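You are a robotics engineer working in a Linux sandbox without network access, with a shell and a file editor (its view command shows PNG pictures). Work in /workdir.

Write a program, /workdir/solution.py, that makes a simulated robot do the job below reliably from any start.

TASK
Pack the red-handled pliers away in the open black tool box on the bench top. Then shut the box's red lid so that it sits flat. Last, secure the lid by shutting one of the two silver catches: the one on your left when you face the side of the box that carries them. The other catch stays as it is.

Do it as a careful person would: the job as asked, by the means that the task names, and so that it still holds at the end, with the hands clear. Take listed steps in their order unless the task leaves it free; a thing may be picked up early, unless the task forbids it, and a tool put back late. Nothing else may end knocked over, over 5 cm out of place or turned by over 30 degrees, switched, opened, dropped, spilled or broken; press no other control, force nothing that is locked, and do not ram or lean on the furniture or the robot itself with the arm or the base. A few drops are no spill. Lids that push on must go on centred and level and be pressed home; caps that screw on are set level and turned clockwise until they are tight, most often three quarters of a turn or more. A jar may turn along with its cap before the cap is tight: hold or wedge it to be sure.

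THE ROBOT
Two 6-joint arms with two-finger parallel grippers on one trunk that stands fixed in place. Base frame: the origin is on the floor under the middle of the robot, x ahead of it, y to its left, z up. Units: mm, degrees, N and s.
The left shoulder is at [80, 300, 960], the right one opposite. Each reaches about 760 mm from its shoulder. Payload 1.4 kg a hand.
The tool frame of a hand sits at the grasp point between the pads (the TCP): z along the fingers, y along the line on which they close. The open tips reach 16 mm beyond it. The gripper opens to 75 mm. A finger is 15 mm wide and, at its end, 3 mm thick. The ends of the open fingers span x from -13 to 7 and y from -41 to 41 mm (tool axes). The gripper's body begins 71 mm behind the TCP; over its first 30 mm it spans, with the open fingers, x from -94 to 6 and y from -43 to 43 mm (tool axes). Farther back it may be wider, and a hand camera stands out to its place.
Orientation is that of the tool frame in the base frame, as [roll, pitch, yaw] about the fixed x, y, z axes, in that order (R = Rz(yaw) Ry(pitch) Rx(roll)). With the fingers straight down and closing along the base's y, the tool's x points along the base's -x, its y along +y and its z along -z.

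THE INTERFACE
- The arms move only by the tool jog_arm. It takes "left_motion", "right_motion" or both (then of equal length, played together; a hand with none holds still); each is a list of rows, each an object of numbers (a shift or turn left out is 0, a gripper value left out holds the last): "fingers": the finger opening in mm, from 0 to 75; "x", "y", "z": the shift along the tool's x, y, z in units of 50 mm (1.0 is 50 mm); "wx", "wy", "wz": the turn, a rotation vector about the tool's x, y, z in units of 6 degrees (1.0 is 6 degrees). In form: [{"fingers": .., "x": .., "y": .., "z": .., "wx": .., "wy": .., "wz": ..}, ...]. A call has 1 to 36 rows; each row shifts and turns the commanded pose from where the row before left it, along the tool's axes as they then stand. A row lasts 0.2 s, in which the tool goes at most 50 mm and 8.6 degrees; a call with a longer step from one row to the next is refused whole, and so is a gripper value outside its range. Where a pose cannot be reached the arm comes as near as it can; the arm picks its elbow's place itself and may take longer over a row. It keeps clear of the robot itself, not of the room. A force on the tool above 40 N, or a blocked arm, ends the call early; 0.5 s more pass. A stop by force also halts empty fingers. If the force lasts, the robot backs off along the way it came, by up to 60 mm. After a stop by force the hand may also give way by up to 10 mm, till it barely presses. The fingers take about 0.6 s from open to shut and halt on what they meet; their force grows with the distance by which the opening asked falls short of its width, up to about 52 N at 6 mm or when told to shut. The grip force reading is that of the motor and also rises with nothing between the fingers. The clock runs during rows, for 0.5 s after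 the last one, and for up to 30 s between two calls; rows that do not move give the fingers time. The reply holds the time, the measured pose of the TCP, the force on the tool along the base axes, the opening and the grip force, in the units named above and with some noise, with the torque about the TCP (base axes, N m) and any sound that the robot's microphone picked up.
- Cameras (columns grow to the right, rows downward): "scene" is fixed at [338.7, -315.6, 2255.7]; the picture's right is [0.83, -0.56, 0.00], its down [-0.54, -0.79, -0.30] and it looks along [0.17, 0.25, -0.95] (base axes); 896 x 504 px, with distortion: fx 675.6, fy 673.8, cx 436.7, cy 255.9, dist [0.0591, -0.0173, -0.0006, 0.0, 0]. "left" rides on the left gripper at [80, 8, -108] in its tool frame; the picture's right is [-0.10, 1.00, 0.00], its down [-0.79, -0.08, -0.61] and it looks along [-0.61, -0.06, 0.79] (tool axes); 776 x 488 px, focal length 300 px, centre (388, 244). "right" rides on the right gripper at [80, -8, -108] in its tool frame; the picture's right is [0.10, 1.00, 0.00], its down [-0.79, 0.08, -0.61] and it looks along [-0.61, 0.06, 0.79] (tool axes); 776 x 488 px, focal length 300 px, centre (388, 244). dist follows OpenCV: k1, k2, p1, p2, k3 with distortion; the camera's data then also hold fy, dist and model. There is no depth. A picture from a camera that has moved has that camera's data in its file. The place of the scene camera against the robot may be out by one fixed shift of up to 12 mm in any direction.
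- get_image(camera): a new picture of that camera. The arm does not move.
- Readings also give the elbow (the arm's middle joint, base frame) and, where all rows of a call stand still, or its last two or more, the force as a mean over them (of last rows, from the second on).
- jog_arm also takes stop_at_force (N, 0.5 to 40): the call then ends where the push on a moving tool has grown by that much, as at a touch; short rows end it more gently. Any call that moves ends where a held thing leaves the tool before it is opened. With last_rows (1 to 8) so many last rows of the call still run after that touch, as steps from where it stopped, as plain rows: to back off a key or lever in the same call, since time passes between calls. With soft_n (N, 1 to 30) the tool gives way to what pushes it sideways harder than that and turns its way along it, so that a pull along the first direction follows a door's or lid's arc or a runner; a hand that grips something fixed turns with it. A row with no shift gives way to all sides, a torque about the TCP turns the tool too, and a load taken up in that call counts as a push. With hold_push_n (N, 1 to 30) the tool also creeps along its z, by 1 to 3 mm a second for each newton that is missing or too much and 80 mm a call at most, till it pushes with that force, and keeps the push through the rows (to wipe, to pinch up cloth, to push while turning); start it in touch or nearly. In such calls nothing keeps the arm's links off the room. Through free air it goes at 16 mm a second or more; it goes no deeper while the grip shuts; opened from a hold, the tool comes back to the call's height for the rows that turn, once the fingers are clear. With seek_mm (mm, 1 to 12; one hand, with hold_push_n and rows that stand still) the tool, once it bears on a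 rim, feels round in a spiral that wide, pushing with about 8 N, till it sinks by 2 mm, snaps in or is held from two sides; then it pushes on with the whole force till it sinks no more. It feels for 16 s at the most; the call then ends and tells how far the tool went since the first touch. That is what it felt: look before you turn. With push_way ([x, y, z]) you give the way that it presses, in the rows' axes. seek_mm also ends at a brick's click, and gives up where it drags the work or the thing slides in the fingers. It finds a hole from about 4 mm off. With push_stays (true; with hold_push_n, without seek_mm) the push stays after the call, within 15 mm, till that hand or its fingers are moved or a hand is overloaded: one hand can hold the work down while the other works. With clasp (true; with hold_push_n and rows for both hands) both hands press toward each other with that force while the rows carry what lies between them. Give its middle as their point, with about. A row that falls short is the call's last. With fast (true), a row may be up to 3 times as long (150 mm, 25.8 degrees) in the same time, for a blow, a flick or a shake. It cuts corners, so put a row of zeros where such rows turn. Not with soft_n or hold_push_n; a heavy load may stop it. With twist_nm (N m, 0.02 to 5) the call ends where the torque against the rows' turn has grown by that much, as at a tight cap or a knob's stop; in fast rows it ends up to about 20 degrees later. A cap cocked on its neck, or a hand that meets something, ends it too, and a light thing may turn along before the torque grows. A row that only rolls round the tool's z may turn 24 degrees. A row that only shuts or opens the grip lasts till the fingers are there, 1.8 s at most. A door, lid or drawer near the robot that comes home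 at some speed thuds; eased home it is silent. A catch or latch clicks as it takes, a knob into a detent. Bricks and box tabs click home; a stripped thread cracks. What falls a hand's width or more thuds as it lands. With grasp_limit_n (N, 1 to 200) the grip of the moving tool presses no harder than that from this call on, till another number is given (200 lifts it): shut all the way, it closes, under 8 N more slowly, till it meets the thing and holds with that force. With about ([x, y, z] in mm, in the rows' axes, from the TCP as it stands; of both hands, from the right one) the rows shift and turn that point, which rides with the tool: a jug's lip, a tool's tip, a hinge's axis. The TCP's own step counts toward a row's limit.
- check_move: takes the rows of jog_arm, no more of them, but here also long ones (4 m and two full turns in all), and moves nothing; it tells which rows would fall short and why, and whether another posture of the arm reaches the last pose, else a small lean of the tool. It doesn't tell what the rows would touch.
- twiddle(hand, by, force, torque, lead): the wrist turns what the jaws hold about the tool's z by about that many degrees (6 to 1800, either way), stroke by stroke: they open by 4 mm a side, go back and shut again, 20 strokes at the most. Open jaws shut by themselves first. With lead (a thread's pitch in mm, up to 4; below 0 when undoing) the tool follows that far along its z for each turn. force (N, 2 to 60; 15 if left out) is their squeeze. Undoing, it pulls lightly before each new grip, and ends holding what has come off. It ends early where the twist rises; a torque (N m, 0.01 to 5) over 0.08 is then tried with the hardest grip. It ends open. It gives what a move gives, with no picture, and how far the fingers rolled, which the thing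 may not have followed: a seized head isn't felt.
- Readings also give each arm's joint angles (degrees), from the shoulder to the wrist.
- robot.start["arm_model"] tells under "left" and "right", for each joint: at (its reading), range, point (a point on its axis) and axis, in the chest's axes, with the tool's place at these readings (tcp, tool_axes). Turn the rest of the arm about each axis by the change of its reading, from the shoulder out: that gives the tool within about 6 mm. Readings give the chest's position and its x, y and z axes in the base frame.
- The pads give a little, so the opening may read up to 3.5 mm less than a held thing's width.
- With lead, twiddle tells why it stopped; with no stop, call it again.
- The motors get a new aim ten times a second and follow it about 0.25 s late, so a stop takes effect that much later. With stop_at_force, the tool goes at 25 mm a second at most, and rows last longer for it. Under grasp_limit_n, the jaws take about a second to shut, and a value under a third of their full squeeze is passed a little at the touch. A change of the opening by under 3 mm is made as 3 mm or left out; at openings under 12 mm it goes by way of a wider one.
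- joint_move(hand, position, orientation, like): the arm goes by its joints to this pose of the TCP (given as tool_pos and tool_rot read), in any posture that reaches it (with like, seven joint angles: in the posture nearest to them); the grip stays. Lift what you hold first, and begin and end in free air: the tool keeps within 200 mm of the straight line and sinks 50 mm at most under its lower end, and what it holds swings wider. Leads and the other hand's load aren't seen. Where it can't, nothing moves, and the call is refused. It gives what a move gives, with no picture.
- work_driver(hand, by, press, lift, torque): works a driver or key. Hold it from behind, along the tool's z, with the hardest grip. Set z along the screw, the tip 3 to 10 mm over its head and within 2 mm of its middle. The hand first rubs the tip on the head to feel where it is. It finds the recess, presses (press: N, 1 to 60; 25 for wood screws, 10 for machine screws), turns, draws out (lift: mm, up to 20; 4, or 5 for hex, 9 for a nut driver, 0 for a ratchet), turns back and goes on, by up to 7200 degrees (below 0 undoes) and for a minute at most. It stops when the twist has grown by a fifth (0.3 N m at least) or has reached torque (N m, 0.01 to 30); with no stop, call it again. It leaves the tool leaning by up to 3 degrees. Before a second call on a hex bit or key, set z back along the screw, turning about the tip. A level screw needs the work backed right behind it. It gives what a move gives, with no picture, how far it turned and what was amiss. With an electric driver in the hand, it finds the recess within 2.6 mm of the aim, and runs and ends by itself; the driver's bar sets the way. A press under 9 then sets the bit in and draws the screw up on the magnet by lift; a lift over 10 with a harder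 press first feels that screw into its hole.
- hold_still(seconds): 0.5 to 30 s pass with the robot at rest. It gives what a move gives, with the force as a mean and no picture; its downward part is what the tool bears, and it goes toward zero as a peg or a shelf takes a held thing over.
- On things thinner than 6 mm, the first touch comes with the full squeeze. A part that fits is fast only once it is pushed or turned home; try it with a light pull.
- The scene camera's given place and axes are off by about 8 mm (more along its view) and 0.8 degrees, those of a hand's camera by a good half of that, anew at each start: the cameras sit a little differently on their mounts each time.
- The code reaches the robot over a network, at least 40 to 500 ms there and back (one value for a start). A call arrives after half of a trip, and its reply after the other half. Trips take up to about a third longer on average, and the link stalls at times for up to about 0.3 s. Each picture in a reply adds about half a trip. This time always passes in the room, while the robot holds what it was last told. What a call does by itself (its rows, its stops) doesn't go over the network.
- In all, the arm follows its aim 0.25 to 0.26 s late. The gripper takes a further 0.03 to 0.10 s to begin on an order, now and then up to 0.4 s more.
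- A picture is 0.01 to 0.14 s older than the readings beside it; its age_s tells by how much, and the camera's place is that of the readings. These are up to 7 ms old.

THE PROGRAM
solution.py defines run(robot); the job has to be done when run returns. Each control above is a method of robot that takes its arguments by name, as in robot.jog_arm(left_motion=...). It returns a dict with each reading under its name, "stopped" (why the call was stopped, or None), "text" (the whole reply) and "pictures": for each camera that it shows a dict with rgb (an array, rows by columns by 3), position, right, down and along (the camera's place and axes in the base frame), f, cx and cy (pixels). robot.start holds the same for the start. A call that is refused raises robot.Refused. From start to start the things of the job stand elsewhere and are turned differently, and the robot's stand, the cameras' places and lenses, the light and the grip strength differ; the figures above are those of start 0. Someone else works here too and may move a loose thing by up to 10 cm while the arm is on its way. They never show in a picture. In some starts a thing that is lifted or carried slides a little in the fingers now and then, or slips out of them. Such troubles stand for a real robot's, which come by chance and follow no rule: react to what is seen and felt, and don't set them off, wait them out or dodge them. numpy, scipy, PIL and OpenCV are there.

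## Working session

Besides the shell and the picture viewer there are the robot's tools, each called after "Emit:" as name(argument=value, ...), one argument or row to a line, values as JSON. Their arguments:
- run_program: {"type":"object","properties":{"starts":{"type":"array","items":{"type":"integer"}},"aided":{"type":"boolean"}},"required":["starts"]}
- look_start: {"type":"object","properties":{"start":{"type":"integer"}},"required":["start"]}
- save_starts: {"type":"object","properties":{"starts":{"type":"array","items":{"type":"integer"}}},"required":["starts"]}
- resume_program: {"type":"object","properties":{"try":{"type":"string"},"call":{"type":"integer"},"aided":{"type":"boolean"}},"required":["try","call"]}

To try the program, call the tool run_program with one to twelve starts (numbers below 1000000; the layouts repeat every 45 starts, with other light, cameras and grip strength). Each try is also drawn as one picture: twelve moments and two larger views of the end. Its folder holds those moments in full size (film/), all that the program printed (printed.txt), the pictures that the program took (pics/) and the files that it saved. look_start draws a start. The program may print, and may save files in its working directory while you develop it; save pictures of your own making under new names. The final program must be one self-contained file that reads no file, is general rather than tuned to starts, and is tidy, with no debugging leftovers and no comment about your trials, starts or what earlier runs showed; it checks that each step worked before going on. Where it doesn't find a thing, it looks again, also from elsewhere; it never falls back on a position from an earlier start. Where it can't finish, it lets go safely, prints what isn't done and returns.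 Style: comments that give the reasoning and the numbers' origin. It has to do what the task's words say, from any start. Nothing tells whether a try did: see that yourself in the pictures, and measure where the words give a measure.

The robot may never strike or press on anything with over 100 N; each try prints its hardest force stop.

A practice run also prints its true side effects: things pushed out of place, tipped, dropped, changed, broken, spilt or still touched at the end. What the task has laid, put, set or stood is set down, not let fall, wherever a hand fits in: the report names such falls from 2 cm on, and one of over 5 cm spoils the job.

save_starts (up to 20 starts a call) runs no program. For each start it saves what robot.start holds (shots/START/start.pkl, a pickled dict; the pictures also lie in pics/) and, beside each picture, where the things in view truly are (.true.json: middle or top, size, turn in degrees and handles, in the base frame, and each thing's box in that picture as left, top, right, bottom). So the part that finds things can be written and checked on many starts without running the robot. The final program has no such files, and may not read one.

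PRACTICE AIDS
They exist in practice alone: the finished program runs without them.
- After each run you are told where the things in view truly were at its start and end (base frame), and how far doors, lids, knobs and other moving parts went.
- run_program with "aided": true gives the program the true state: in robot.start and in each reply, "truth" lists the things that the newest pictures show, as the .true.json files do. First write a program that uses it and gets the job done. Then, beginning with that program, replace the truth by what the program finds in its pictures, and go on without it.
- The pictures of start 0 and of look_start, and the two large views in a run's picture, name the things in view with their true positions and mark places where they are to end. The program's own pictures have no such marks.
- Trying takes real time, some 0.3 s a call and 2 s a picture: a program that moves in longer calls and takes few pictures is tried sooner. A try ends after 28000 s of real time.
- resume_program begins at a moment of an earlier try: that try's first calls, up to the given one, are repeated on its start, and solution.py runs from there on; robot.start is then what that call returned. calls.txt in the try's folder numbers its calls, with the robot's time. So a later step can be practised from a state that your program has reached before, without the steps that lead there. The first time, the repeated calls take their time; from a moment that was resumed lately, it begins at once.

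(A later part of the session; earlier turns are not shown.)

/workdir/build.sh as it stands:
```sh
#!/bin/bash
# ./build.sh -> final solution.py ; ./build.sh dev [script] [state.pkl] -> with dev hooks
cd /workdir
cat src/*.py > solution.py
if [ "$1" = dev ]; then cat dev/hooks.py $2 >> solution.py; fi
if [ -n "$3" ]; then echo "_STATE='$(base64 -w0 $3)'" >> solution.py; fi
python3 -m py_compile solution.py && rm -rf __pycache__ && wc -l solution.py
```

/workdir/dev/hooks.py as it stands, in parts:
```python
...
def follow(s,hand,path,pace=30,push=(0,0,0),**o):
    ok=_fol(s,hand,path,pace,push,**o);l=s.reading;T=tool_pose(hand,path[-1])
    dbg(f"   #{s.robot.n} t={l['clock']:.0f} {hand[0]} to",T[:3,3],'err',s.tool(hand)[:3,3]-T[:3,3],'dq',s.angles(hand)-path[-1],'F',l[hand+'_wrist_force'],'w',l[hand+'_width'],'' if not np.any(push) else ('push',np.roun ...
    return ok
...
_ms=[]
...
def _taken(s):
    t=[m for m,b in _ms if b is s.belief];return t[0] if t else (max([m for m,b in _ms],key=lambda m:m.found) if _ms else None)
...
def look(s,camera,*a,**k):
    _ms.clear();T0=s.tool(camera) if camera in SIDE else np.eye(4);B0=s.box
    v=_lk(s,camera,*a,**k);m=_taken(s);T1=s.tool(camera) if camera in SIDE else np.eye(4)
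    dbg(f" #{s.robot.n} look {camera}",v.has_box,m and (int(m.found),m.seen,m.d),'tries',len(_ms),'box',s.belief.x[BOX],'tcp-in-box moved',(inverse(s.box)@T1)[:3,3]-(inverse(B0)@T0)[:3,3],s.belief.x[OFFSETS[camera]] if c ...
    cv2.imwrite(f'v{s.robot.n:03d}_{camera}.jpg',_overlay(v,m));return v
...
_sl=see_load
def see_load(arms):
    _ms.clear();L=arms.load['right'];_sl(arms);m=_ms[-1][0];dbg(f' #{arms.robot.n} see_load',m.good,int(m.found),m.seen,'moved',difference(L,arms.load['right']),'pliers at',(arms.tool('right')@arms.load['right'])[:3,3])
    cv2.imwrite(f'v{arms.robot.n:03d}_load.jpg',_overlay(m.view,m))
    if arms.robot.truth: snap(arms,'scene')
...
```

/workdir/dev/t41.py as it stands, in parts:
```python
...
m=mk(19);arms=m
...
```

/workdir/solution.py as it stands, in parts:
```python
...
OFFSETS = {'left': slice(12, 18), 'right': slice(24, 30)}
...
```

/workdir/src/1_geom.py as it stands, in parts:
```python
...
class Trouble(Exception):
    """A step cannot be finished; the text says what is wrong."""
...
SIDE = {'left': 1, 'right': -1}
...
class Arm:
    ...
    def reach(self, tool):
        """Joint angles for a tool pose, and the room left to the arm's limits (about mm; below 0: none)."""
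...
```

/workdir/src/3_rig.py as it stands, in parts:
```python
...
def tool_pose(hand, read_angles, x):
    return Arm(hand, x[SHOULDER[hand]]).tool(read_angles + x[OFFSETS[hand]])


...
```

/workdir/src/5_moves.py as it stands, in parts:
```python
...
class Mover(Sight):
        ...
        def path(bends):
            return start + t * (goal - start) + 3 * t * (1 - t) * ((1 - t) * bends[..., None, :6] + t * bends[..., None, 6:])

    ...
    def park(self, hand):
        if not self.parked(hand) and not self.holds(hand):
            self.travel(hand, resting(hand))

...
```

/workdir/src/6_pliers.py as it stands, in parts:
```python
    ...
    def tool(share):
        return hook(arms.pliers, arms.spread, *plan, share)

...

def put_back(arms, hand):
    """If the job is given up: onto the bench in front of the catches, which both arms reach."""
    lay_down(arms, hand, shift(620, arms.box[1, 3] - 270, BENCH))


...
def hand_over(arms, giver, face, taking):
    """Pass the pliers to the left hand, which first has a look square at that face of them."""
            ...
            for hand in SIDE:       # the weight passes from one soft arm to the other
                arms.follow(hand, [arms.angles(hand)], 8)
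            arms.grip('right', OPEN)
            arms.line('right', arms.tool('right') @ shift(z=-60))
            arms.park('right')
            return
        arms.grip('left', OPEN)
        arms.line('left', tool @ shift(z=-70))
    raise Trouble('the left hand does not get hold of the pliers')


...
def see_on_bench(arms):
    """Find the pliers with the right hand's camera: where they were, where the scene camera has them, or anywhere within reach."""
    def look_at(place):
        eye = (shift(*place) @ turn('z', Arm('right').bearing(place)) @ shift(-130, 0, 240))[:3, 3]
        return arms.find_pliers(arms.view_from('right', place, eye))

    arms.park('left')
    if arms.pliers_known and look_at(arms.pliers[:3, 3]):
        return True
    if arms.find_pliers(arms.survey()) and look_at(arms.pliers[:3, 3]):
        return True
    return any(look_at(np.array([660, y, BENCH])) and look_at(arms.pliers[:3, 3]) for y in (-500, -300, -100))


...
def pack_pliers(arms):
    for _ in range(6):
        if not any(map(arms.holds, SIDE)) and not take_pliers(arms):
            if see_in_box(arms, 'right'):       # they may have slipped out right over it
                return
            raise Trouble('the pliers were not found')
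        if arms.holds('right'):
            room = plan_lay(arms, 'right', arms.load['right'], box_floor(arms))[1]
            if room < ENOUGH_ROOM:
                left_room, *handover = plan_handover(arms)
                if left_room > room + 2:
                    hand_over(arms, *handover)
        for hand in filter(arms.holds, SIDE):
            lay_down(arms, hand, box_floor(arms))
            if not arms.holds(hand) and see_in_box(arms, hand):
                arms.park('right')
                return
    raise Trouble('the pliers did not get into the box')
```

```bash
cd /workdir && cat src/7_lid.py; cat dev/sim.py
```

```text
# ---------------------------------------------------------------- the lid

LID_DEPTH, RAMP = LID_TOP - RIM, 23.0       # on a steeper ramp the lid slides off by itself


def lid_grip(box, plan, angle, back=0.0, ramp=0.0, opening=LID_DEPTH):
    """The tool astride the lid's near end: one pad on its top, one under its rim, the tips 19 mm in.

    The carry bar would be out of reach when the box is turned to the right."""
    y, first, last = np.moveaxis(plan, -1, 0)
    swing = last + (first - last) * angle / LID_OPEN
    return (box @ lid_frame(angle) @ shift(-199, y, RIM) @ turn('y', ramp) @ shift(3 - back, 0, opening / 2)
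            @ turn('z', swing) @ turn('y', 90) @ turn('z', 90))


def plan_lid(arm, box):
    others = bench_block(20) + room_blocks(box) + catch_block(box, LEFT_CATCH)

    def score(plan):
        rooms = []
        for angle, *rest in [(LID_OPEN, 55), (LID_OPEN,), (80,), (55,), (25,), (5, 0, RAMP, OPEN), (5, 45, RAMP, OPEN)]:
            q, room = arm.reach(lid_grip(box, plan, angle, *rest))
            balls = arm.balls(q, OPEN)
            rooms += [room, clearance(balls, others), clearance(balls, lid_block(box, angle) + body_blocks(box), BEYOND_FINGERS)]
        return np.minimum(least(*rooms), 35) - 0.1 * np.abs(plan[:, 1:]).sum(1) - 0.05 * np.abs(plan[:, 0] + 50)

    return maximise(score, (-65, -40, -40), (-10, 40, 40), 150)[0]


def take_lid(arms):
    plan = plan_lid(arms.arm('left'), arms.box)
    arms.grip('left', OPEN)
    arms.travel('left', lid_grip(arms.box, plan, LID_OPEN, 55))
    if not arms.box_stayed('left'):
        raise Trouble('the box was moved')
    arms.place('left', lid_grip(arms.box, plan, LID_OPEN, 35))
    arms.line('left', lid_grip(arms.box, plan, LID_OPEN))
    if abs(arms.grip('left', 0, 10) - LID_DEPTH) > 9:
        raise Trouble('the hand got no hold on the lid')
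    return plan


def lid_load(box, angle):
    """The force that bears the lid at that grip, going by the arm's sag under it. It is in balance at 70 degrees."""
    return 3.2 * np.cos(np.radians(np.asarray(angle)[..., None] + 20)) * (box @ lid_frame(angle))[..., :3, 2]


def lower_lid(arms, plan):
    """Lead the lid down until the lower finger is just above the rim, and draw that finger out.

    A level pad grips so well that it would drag the box along. Pitched down, it is a ramp."""
    angles = np.linspace(LID_OPEN, 22, 17)
    path, loads = arms.arm('left').joints(lid_grip(arms.box, plan, angles)), lid_load(arms.box, angles)
    for _ in range(3):      # after a stop, on from where the hand has got to
        reached = length(path - arms.angles('left')).argmin()
        if arms.follow('left', path[reached:], 12, loads[reached:]) or arms.opening('left') < 10:
            break
    if arms.opening('left') < 10 or length(path - arms.angles('left')).argmin() < len(path) - 3:
        raise Trouble('the lid could not be led down')
    arms.grip('left', OPEN)
    for angle in (10, 13, 16):      # the lid's weight bends the fingers down by 2 or 3 degrees of these
        arms.line('left', lid_grip(arms.box, plan, angle, 0, RAMP, OPEN), 8, lid_load(arms.box, angle))
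        arms.settle('left', lid_grip(arms.box, plan, angle, 0, RAMP, OPEN), 4)
        arms.line('left', lid_grip(arms.box, plan, angle, 45, RAMP, OPEN), 8, lid_load(arms.box, angle))
        if arms.grip('left', 0, 10) < 10:       # the fingers meet: they are out
            arms.lid = 0
            return
        arms.grip('left', OPEN)
    raise Trouble('a finger does not come out from under the lid')


def see_lid(arms):
    """Find out whether the lid is shut, ajar or open, by which outline fits a close view of the box's near end."""
    arms.belief = arms.belief.loosen(BOX, (8, 8, 2))
    for eye in ((-420, 120, 330), (-380, 260, 300), (-400, 0, 400)):
        arms.view_from('left', *carry(arms.box, [(-130, 0, 120), eye]))
        if arms.fit_lid('left'):
            return arms.lid
    raise Trouble('the lid cannot be made out')


def shut_lid(arms):
    if see_lid(arms) == LID_OPEN:
        lower_lid(arms, take_lid(arms))
        see_lid(arms)
    if arms.lid != 0:
        raise Trouble('the lid does not lie flat')
    arms.clicked = False        # only what is heard from now on can be the catch


# ---------------------------------------------------------------- the catch
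# The catch takes up to 40 N to click home, but the box slides under a few. So the left hand
# pushes back just as hard from behind, and a little downward, which adds to the bench's friction.

HOLD_WAY, SEAT_PUSH, SEAT_OPENING = np.array([0, -0.87, -0.5]), np.array([0, -2.0, -4.0]), 50.0
CATCH_TAB = 63.0        # from the pivot; the catch ends at 70
MOST_PUSH = 34.0        # the robot stops at a reading of 40 N, and the joints' friction adds to that


def shut_box_blocks(box):
    return bench_block(20) + room_blocks(box) + body_blocks(box) + lid_block(box, 0)


def seat(box, plan):
    """The tool astride the lid's back edge, one fingertip on its top and one on its back, where neither can slip."""
    x, slant, lean = np.moveaxis(plan, -1, 0)
    between_tips = shift(x, HINGE[0] - SEAT_OPENING / 2 * np.cos(np.radians(slant)), LID_TOP - SEAT_OPENING / 2 * np.sin(np.radians(slant)))
    return box @ between_tips @ turn('x', -slant) @ turn('y', -lean) @ DOWN @ shift(z=-16)


def plan_hold(arm, box):
    """A stiff posture for the left hand, about opposite the catch."""
    others, force = shut_box_blocks(box) + lid_fittings(box, 0), MOST_PUSH * box[:3, :3] @ HOLD_WAY

    def score(plan):
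        rooms = []
        for back in (45, 0):
            q, room = arm.reach(seat(box, plan) @ shift(z=-back))
            balls = arm.balls(q, SEAT_OPENING)
            rooms += [room - 5, clearance(balls, others, BEYOND_FINGERS), 20 + 2 * clearance(balls, others, BEYOND_TIPS)]
        bend = arm.give(q, force)
        return np.minimum(least(*rooms, 15 + joint_room(q + bend)), 20) - 0.5 * length(bend) - 0.1 * np.abs(plan[:, 0] - LEFT_CATCH)

    return maximise(score, (-170, 25, -20), (-100, 50, 65), 200)[0]


def hold_box(arms):
    plan = plan_hold(arms.arm('left'), arms.box)
    arms.grip('left', SEAT_OPENING)
    arms.travel('left', seat(arms.box, plan) @ shift(z=-45))
    if not arms.box_stayed('left'):
        raise Trouble('the box was moved')
    arms.place('left', seat(arms.box, plan) @ shift(z=-10), 3)
    arms.line('left', seat(arms.box, plan), 8, arms.box[:3, :3] @ SEAT_PUSH)
    if length(difference(seat(arms.box, plan), arms.tool('left'))[1:3]) > 15:
        raise Trouble('the lid is not felt where it would lie if it were flat')


def catch_touch(box, plan, angle, depth=0.0, radius=46.0):
    """The tool with its shut fingertips on the catch's outer face, while that stands at this angle."""
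    heading, tilt, roll, last_heading, last_tilt = np.moveaxis(plan, -1, 0)
    share = np.clip(angle / CATCH_OPEN, 0, 1)
    place = carry(catch_frame(LEFT_CATCH, angle), [(0, depth - 15 - TIP_RADIUS, radius)])[0]
    tip = pointing(place, last_heading + share * (heading - last_heading), last_tilt + share * (tilt - last_tilt), roll)
    return box @ tip @ inverse(TIP)


def plan_catch(arm, box, others):
    def score(plan):
        rooms = []
        for angle, depth, back in [(90, -20, 60), (90, -20, 0), (60, 0, 0), (30, 0, 0), (0, 0, 50), (0, 0, 0)]:
            q, room = arm.reach(catch_touch(box, plan, angle, depth) @ shift(z=-back))
            balls = arm.balls(q, 0)
            rooms += [room, 10 + clearance(balls, others), 10 + 2 * clearance(balls, catch_block(box, LEFT_CATCH, angle), BEYOND_TIPS)]
        bend = arm.give(q, MOST_PUSH * box[:3, 1])
        square_on = catch_touch(box, plan, 0)[:, :3, 2] @ box[:3, 1]
        return np.minimum(least(*rooms, 15 + joint_room(q + bend)), 25) + 40 * square_on - length(bend)

    # The camera can stand out to either side of the hand, and the two cases lie far apart.
    tries = [maximise(score, (50, 50, roll - 90, 30, 50), (100, 95, roll + 90, 100, 95), 120) for roll in (-90, 90)]
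    return max(tries, key=lambda found: found[1])[0]


def raise_catch(arms, plan):
    """From below, the right fingertips swing the catch up against its keeper. Its pivot's friction keeps it there."""
    arms.grip('right', 0)
    arms.travel('right', catch_touch(arms.box, plan, CATCH_OPEN, -20) @ shift(z=-60))
    arms.look('right')
    arms.line('right', catch_touch(arms.box, plan, CATCH_OPEN, -20))
    arc = np.stack([catch_touch(arms.box, plan, angle) for angle in np.linspace(CATCH_OPEN, 4, 13)])
    arms.follow('right', arms.arm('right').joints(arc), 8)
    arms.line('right', catch_touch(arms.box, plan, 4, -14))


def press_catch(arms, plan):
    """Push on the catch's free end, harder each time, until it clicks."""
    way, touch, aim = arms.box[:3, 1], catch_touch(arms.box, plan, 4, -3, CATCH_TAB), CATCH_TAB
    for _ in range(4):      # leverage counts, so a touch that comes out low or high is made again
        arms.line('right', catch_touch(arms.box, plan, 4, -16, aim))
        arms.line('right', catch_touch(arms.box, plan, 4, -3, aim), 5, 1.5 * way)
        miss = (touch - arms.tool('right'))[2, 3]
        if abs(miss) < 2.5:
            break
        aim += 0.8 * miss
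    arms.follow('right', [arms.angles('right')], 8, 5 * way)
    for push in (15, 21, MOST_PUSH):
        if arms.clicked or length((arms.tool('right') - touch)[:3, 3]) > 25:
            break
        if not arms.squeeze({'left': arms.box[:3, :3] @ (push * HOLD_WAY - SEAT_PUSH), 'right': (push - 5) * way}):
            break


def shut_catch(arms):
    if not arms.clicked:
        hold_box(arms)
        others = shut_box_blocks(arms.box) + catch_block(arms.box, RIGHT_CATCH) + arms.arm('left').blocks(arms.angles('left'))
        plan = plan_catch(arms.arm('right'), arms.box, others)
        raise_catch(arms, plan)
        press_catch(arms, plan)
    if not arms.clicked:
        raise Trouble('the catch did not click home')
# kinematic dry run of solution.py: rows move an ideal arm; pictures are the start's
import sys,os,pickle,json,time,numpy as np
os.makedirs('/tmp/dry',exist_ok=True);os.chdir('/tmp/dry');open('dbg.txt','w')
exec(open('/workdir/solution.py').read())
class Dry:
    Refused=RuntimeError
    def __init__(s,n):
        s.start=pickle.load(open(f'/workdir/shots/{n}/start.pkl','rb'));s.start['truth']=json.load(open(f'/workdir/shots/{n}/pics/000_scene.true.json'))['things'];s.r=dict(s.start,stopped=None,text='');s.n=0
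    def T(s,h):
        T=shift(*s.r[h+'_tool_pos']);T[:3,:3]=Rotation.from_euler('xyz',s.r[h+'_tool_rot'],degrees=True).as_matrix();return T
    def jog_arm(s,**k):
        s.n+=1;assert s.n<3000
        for h in SIDE:
            T=s.T(h);rows=k.get(h+'_motion',[]);assert len(rows)<=36
            for r in rows:
                d=np.array([r.get(a,0) for a in('x','y','z','wx','wy','wz')])*(50,50,50,6,6,6);assert length(d[:3])<=50 and length(d[3:])<=8.6,d
                T=T@displacement(d);s.r[h+'_width']=r.get('fingers',s.r[h+'_width'])
            s.r[h+'_tool_pos']=T[:3,3].tolist();s.r[h+'_tool_rot']=Rotation.from_matrix(T[:3,:3]).as_euler('xyz',degrees=True).tolist();s.r['clock']+=.2*len(rows)
        return dict(s.r)
    def joint_move(s,**k): return dict(s.r)
    def hold_still(s,**k): return dict(s.r)
    def check_move(s,**k): return dict(s.r)
    def get_image(s,camera):
        s.n+=1;assert s.n<3000;p=dict(s.start['pictures'][camera])
        if camera in SIDE:
            T0=shift(*s.start[camera+'_tool_pos']);T0[:3,:3]=Rotation.from_euler('xyz',s.start[camera+'_tool_rot'],degrees=True).as_matrix()
            C=s.T(camera)@inverse(T0)@given_pose(p);p.update(position=C[:3,3],right=C[:3,0],down=C[:3,1],along=C[:3,2],rgb=0*p['rgb']+100)
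        return dict(pictures={camera:p},stopped=None,text='')
Mover.calibrate=lambda s,h:None
def _g(s,h,o,f=200):
    s.jog({h:[{"fingers":float(o)}]})
    import inspect
    names=[fr.function for fr in inspect.stack()[:5]]
    if o==0 and 'take_lid' in names: s.jog({h:[{'fingers':55.}]});return 55
    if o==0:
        fr=inspect.stack()[1];L=fr.frame.f_locals
        if fr.function=='pick_up': o=pliers_width(L['plan'][0])
        if fr.function=='hand_over': o=pliers_width(L['taking'][0,3])
        if o: s.jog({h:[{"fingers":float(o)}]})
    return o
def _fp(s,view,inside=False):
    if not s.pliers_known:
        t=[t for t in s.robot.start['truth'] if t['name']=='pliers'][0];s.belief.x[PLIERS]=(*t['centre'][:2],t['yaw'])
    s.pliers_known=True;return True
Mover.find_pliers=_fp
_pc=press_catch
def press_catch(a,p): _pc(a,p);a.clicked=True
def _fl(s,c): return True
Mover.grip=_g
_f0=Rig.follow
Rig.follow=lambda s,h,p,pace=30,push=None,**k:_f0(s,h,p,pace,(0,0,0),**k)
PLIERS_WEIGHT=0*PLIERS_WEIGHT
Rig.settle=lambda s,*a,**k:None
Mover.fit_lid=lambda s,c:True
for n in sys.argv[1:]:
    t=time.time();run(Dry(int(n)));print(n,'dry ok',round(time.time()-t,1))
```

```bash
cd /workdir && python3 - <<'E'
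p='dev/hooks.py';s=open(p).read()
s=s.replace("T=tool_pose(hand,path[-1])","T=s.arm(hand).tool(path[-1])")
s=s.replace("s.belief.x[OFFSETS[camera]] if camera in SIDE else '')","*((s.belief.x[OFFSETS[camera]],s.belief.x[SHOULDER[camera]]) if camera in SIDE else ()))")
s=s.replace("_sl(arms);m=_ms[-1][0];","_sl(arms);m=_taken(arms);")
s=s.replace("see_load',m.good,int(m.found),m.seen,","see_load',m.good,int(m.found),m.seen,[int(x.found) for x,_ in _ms],")
open(p,'w').write(s)
p='src/6_pliers.py';s=open(p).read()
open(p,'w').write(s)
E
./build.sh dev && time python3 dev/sim.py 17 20 0 28; grep -c . /tmp/dry/dbg.txt; grep -n "TROUBLE\|==" /tmp/dry/dbg.txt | head -60
```

```text
1807 solution.py
trouble: the box was moved
17 dry ok 21.2
20 dry ok 16.4
0 dry ok 9.8
28 dry ok 15.1
377
11:== nudge #9 [ -1. -46.  65.] [  0.  48. -45.]
22:== pick_up #19 [-46.   0.  38.   0.]
34:== hand_over #29  0 
48:== lay_down #45 left 
64:== take_lid #60
71:== lower_lid #69 [-49.8  -0.   -0. ]
78:== shut_catch #77
79:== hold_box #77
83:TROUBLE g the box was moved
88:== shut_catch #85
89:== hold_box #85
96:== raise_catch #92 [ 95.3  87.7 -91.5  80.4  92.2]
103:== press_catch #99 [ 95.3  87.7 -91.5  80.4  92.2]
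130:== nudge #9 [  1. -66.  40.] [ 0. 25. 45.]
141:== pick_up #19 [-46.   0.  38.   0.]
151:== lay_down #29 right 
168:== take_lid #45
175:== lower_lid #54 [-33.5   7.4 -20.9]
182:== shut_catch #62
183:== hold_box #62
190:== raise_catch #69 [ 52.5  54.  180.   57.   72.8]
197:== press_catch #76 [ 52.5  54.  180.   57.   72.8]
222:== pick_up #9 [ 58. 180.  43. -10.]
232:== lay_down #19 right 
249:== take_lid #35
256:== lower_lid #44 [-49.8  -0.   -0. ]
263:== shut_catch #52
264:== hold_box #52
271:== raise_catch #59 [72.2 71.7 86.  73.3 78. ]
278:== press_catch #66 [72.2 71.7 86.  73.3 78. ]
303:== pick_up #9 [-26.   0.  43.   0.]
315:== lay_down #19 right 
332:== take_lid #37
339:== lower_lid #46 [-49.7  -0.  -12.4]
346:== shut_catch #54
347:== hold_box #54
354:== raise_catch #61 [50.  73.8 77.7 55.1 93. ]
361:== press_catch #68 [50.  73.8 77.7 55.1 93. ]
real	1m2.822s
user	1m2.692s
sys	0m0.260s
```

```bash
cd /workdir && cat dev/t40.py; echo ------; cat dev/t42.py; echo -----; cat dev/base.py; cat ev.sh
```

```text
# offline policy test: nudges -> grasp -> lay
exec(open('/workdir/dev/base.py').read())
def mk(n,box=None,pl=None):
    m=Mover(Fake(n));th=things(n)
    m.belief.x[BOX]=truebox(th) if box is None else box;m.belief.x[PLIERS]=truepliers(th) if pl is None else pl;m.box_known=True
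    for h in SIDE:
        T=resting(h);m.reading[h+'_tool_pos']=T[:3,3];m.reading[h+'_tool_rot']=Rotation.from_matrix(T[:3,:3]).as_euler('xyz',degrees=True)
    for t in th:
        if 'clamp' in t['name'] and 'centre' in t: m.clutter|=length(CELLS[...,:2]-t['centre'][:2])<44
    return m
def policy(m):
    out=[];cost=rate_lays(m)
    for it in range(8):
        room,merit=rate_grasps(m,m.pliers,m.spread,cost)
        sw=plan_swing(m,cost,merit.max()) if room.max()<ENOUGH_ROOM else None
        if not sw: break
        a=swung(m.pliers,sw[0],1);m.belief.x[PLIERS]=(*a[:2,3],np.degrees(np.arctan2(a[1,0],a[0,0])))
        out.append(f'[{room.max():.0f}] sw{sw[0].astype(int).tolist()}{sw[1].astype(int).tolist()}')
    g=GRASPS[merit.argmax()];out.append(f'grasp{g.astype(int).tolist()} r={room[merit.argmax()]:.0f}')
    m.load['right']=inverse(grasp(*g[:3]));t=time.time();r=plan_lay(m,'right',m.load['right'],box_floor(m))[1];t1=time.time()
    out.append(f'R={r:.0f}')
    if r<ENOUGH_ROOM:
        l,giver,face,taking=plan_handover(m);out.append(f'L={l:.0f} f{face} at{giver[:3,3].astype(int).tolist()} ({t1-t:.1f},{time.time()-t1:.1f}s)')
    return ' '.join(out)
if __name__=='__main__':
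  for n in map(int,sys.argv[1:]):
    m=mk(n);print(n,m.belief.x[BOX].astype(int),m.belief.x[PLIERS].astype(int),policy(m),flush=True)
------
__name__='x';exec(open('/workdir/dev/t40.py').read())
rng=np.random.default_rng(int(sys.argv[1]));N=int(sys.argv[2])
for i in range(N):
    n=int(rng.integers(30));th=things(n);box=truebox(th)+rng.normal(size=3)*(8,15,4)
    while 1:
        # as the layouts: beside the catches
        pl=np.array([rng.uniform(578,762),rng.uniform(-445,-70),rng.uniform(-180,180)])
        m=mk(n,box,pl);m.clutter[:]=False;c=pliers_balls(m.pliers)
        d=(inverse(m.box)@m.pliers)[1,3]
        if clearance(c,solid_box(m.box))>35 and -470<d<-215: break
    print(n,m.belief.x[BOX].astype(int),m.belief.x[PLIERS].astype(int),policy(m),flush=True)
-----
import glob,os,pickle,json,time,sys
for _f in sorted(glob.glob('/workdir/src/*.py')): exec(compile(open(_f).read(),_f,'exec'))
np.set_printoptions(precision=1,suppress=True,linewidth=200)
def truebox(things):
    lid=[x for x in things if x['name']=='tool box lid'][0]
    ax=-np.array(lid['axis']); yaw=np.degrees(np.arctan2(ax[1],ax[0]))
    cs=[x for x in things if x['name']=='tool box left catch']
    if cs:
        d=np.array(lid['pivot'])-cs[0]['pivot'];y2=np.degrees(np.arctan2(d[1],d[0])-np.arctan2(214,112));yaw=(yaw+y2)/2
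    p=np.array(lid['pivot'])-carry(turn('z',yaw),[(0,106,123)])[0];return np.r_[p[:2],yaw]
def truepliers(things):
    T=[x for x in things if x['name']=='pliers']
    return np.r_[T[0]['centre'][:2],T[0]['yaw']] if T else None
def things(s): return json.load(open(f'/workdir/shots/{s}/pics/000_scene.true.json'))['things']
def wrap(d): d=np.array(d,float);d[2]=(d[2]+180)%360-180;return d
class Fake:
    def __init__(s,n):
        s.start=pickle.load(open(f'/workdir/shots/{n}/start.pkl','rb'));s.start['truth']=things(n);s.start.setdefault('stopped',None);s.start.setdefault('text','');s.n=0
    def __getattr__(s,k):
        def f(**kw):
            s.n+=1;return s.start
        return f
def overlay(view,match,sc=1):
    im=cv2.resize((255*(view.rgb[...,::-1]/255.)**.75).astype(np.uint8),None,fx=sc,fy=sc,interpolation=cv2.INTER_CUBIC)
    hid=cv2.resize(view.hidden,None,fx=sc,fy=sc,interpolation=cv2.INTER_NEAREST)>0;im[hid]=im[hid]*.7+(60,0,0)
    P,o,k=match.visible()
    if len(P):
        P=match.bend(match.d,P);u=view.pixels(carry(match.place(match.d),P));n=unit(view.pixels(carry(match.place(match.d),P+o))-u);off,st=match.edges(u,n,k,2)
        for a,b,c in zip(u,off,st): cv2.circle(im,tuple((((a+.5)*sc-.5)*16).astype(int).tolist()),20,(0,255,0) if abs(b)<1.6 and c>.15 else (255,0,255) if c>.15 else (0,255,255),-1,cv2.LINE_AA,4)
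    return im
def load_pic(path):
    p=json.load(open(path[:-4]+'.json'));p['rgb']=cv2.imread(path)[...,::-1].copy();return p
class Replay:
    def __init__(s): s.pic=None
    def get_image(s,camera): return dict(pictures={camera:s.pic})
def load_state(run):
    f=sorted(glob.glob(f'/workdir/runs/{run}/state_*.pkl'))[0];d,x,c,extra=pickle.load(open(f,'rb'))
    m=Mover.__new__(Mover);m.spread=0.;m.pliers_known=False;m.clutter=np.zeros(CELLS.shape[:2],bool);m.__dict__.update(d);m.belief=Belief(x,c);m.robot=Replay();return m
def load_view(m,path,opening=None):
    cam=path[:-4].split('_')[-1];m.robot.pic=p=load_pic(path)
    if cam in SIDE:
        T=given_pose(p)@inverse(m.mount[cam]);m.reading[cam+'_tool_pos']=T[:3,3];m.reading[cam+'_tool_rot']=Rotation.from_matrix(T[:3,:3]).as_euler('xyz',degrees=True)
        if opening is not None: m.reading[cam+'_width']=opening
    return m.picture(cam)
#!/bin/bash
# ev.sh 037 : events of all starts of a run
for r in /workdir/runs/$1_*; do echo "== $(basename $r): $(grep -h "^==" $r/dbg.txt | awk '{printf "%s ", $2}' | sed -e 's/take_lid lower_lid/LID/g' -e 's/shut_catch hold_box raise_catch press_catch/CATCH/g')"; grep -h "TROUBLE\|STOP/TEXT" $r/dbg.txt | grep -v "None \['heard: \(thud\|click\)'\]" | sed -e 's/; the commanded pose is now the measured one//' -e 's/STOP.TEXT//' | cut -c1-${2:-170} | head -${3:-8}; grep -h " pliers " $r/dbg.txt | tail -1 | cut -c1-120; done
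```

```bash
cd /workdir && (python3 dev/t40.py $(seq 0 14) > /tmp/a.txt 2>&1 &) ; python3 dev/t40.py $(seq 15 29) > /tmp/b.txt 2>&1; sleep 15; cat /tmp/a.txt /tmp/b.txt | cut -c1-230
```

```text
0 [677 -30   4] [ 610 -237 -150] grasp[58, 180, 43, 10] r=15 R=24
1 [708 163   2] [684 -76   1] [5] sw[1, -22, 20][0, 48, 90] grasp[-46, 0, 38, 0] r=24 R=-13 L=23 f0 at[612, -208, 959] (0.1,0.7s)
2 [691 -43   9] [ 691 -287   -6] [-3] sw[1, -22, 40][35, 40, 90] grasp[-46, 0, 38, 0] r=28 R=22
3 [668 122 -11] [ 578 -325   29] grasp[-46, 0, 38, 0] r=28 R=1 L=24 f0 at[609, -221, 961] (0.1,0.7s)
4 [660 -19   0] [ 736 -249   96] [-513] sw[-1, -46, 95][18, 53, -90] grasp[-46, 0, 38, -4] r=28 R=23
5 [675  58 -18] [ 605 -219   60] grasp[-46, 0, 38, 0] r=28 R=3 L=23 f0 at[605, -209, 975] (0.1,0.7s)
6 [720  81  -5] [ 634 -146  -62] [-112] sw[1, -22, 65][0, 40, 65] grasp[58, 0, 38, 0] r=28 R=-3 L=21 f180 at[666, -224, 1005] (0.1,0.7s)
7 [716  65  -9] [ 759 -294  150] grasp[58, 180, 43, -10] r=14 R=-1 L=22 f180 at[545, -63, 1076] (0.1,0.7s)
8 [696 152   1] [ 748 -181  -82] [-590] sw[1, 36, 95][18, 53, -90] grasp[58, 180, 38, 10] r=29 R=-4 L=23 f0 at[641, -173, 971] (0.1,0.7s)
9 [667  70   7] [ 591 -258 -106] grasp[-46, 180, 38, 4] r=28 R=21
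10 [710 127   0] [ 708 -305  -65] [-240] sw[1, -66, 65][0, 40, 65] grasp[-46, 0, 38, 0] r=28 R=-6 L=23 f0 at[614, -241, 960] (0.1,0.7s)
11 [685  46   0] [ 594 -200  -58] [10] sw[1, -22, 20][0, 25, 65] grasp[58, 0, 38, 0] r=28 R=9 L=23 f180 at[644, -198, 1025] (0.1,0.7s)
12 [684 144   0] [ 640 -130  -17] grasp[-26, 0, 32, 4] r=23 R=-5 L=24 f180 at[574, -63, 1071] (0.1,0.7s)
13 [651 187  -1] [ 660 -186 -150] grasp[58, 180, 38, 0] r=28 R=-3 L=24 f0 at[578, -279, 963] (0.1,0.7s)
14 [723  64   1] [ 585 -245  -61] grasp[-26, 0, 38, 0] r=28 R=-1 L=20 f0 at[584, -270, 968] (0.1,0.7s)
15 [710  -2   0] [ 670 -211 -120] grasp[58, 180, 38, 10] r=23 R=17
16 [675 -14 -26] [ 578 -380   -1] grasp[-46, 0, 38, 0] r=28 R=18
17 [694 159 -17] [ 745 -241   46] [-110] sw[-1, -46, 65][0, 48, -45] grasp[-46, 0, 38, 0] r=26 R=-11 L=23 f0 at[594, -226, 959] (0.1,0.7s)
18 [680  65 -30] [ 685 -256  -80] [-284] sw[1, -46, 65][0, 40, 90] grasp[-46, 0, 38, 0] r=28 R=0 L=23 f0 at[608, -214, 959] (0.1,0.7s)
19 [682 130  21] [ 759 -187  122] [-401] sw[-1, 36, 95][18, 53, -90] grasp[58, 180, 38, 0] r=28 R=-0 L=19 f180 at[548, -149, 1074] (0.1,0.7s)
20 [690 -35  18] [ 660 -310   19] grasp[-46, 0, 38, 4] r=28 R=21
21 [680  99  21] [ 693 -345 -146] grasp[58, 180, 38, 0] r=28 R=11 L=16 f180 at[534, -175, 1121] (0.1,0.7s)
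22 [707 193  17] [ 670 -185 -127] grasp[58, 180, 38, 0] r=28 R=-20 L=23 f0 at[564, -267, 961] (0.1,0.7s)
23 [678 -34  -3] [ 746 -262  169] grasp[58, 180, 38, -10] r=17 R=22
24 [684 -37   4] [ 737 -442   87] [-534] sw[-1, 60, 65][18, 48, -90] grasp[58, 180, 43, -10] r=14 R=23
25 [701  95  20] [ 584 -216  120] grasp[-46, 180, 38, -4] r=28 R=7 L=15 f180 at[653, -262, 1008] (0.1,0.7s)
26 [682   4 -16] [ 640 -294   38] grasp[-46, 0, 38, 0] r=28 R=17
27 [685 169  -8] [ 684 -181  -75] [-331] sw[1, -22, 65][0, 48, -45] grasp[-46, 0, 38, 0] r=28 R=-11 L=24 f0 at[593, -174, 958] (0.1,0.7s)
28 [713  10  13] [ 624 -259   47] grasp[-46, 0, 43, 0] r=15 R=15
29 [705  46 -30] [ 671 -328   69] [-142] sw[-1, -46, 40][0, 40, -45] grasp[-46, 0, 38, 0] r=28 R=-1 L=22 f0 at[591, -237, 959] (0.1,0.8s)
```

```bash
cd /workdir && python3 - <<'E'
p='src/6_pliers.py';s=open(p).read()
s=s.replace('''def put_back(arms, hand):
    """If the job is given up: onto the bench in front of the catches, which both arms reach."""''','''def put_back(arms, hand):
    """To start over or to give up: onto the bench in front of the catches, which both arms reach."""''')
s=s.replace('''    raise Trouble('the left hand does not get hold of the pliers')
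''','''    arms.park('left')
    put_back(arms, 'right')     # they sit badly in that hand, so it takes them afresh
''')
s=s.replace('''                if left_room > room + 2:
                    hand_over(arms, *handover)
''','''                if left_room > room + 2:
                    hand_over(arms, *handover)
''')
open(p,'w').write(s)
E
grep -n "def lay_down" -A22 src/6_pliers.py | head -5; ./build.sh dev && python3 dev/sim.py 17
```

```text
192:def lay_down(arms, hand, spot):
193-    path = plan_descent(arms, hand, plan_lay(arms, hand, arms.load[hand], spot)[0])
194-    box, tools = arms.box, arms.arm(hand).tool(path)
195-    arms.travel(hand, tools[0], 25)
196-    if not arms.holds(hand) or not arms.box_stayed(hand):
1808 solution.py
trouble: the box was moved
17 dry ok 23.5
```

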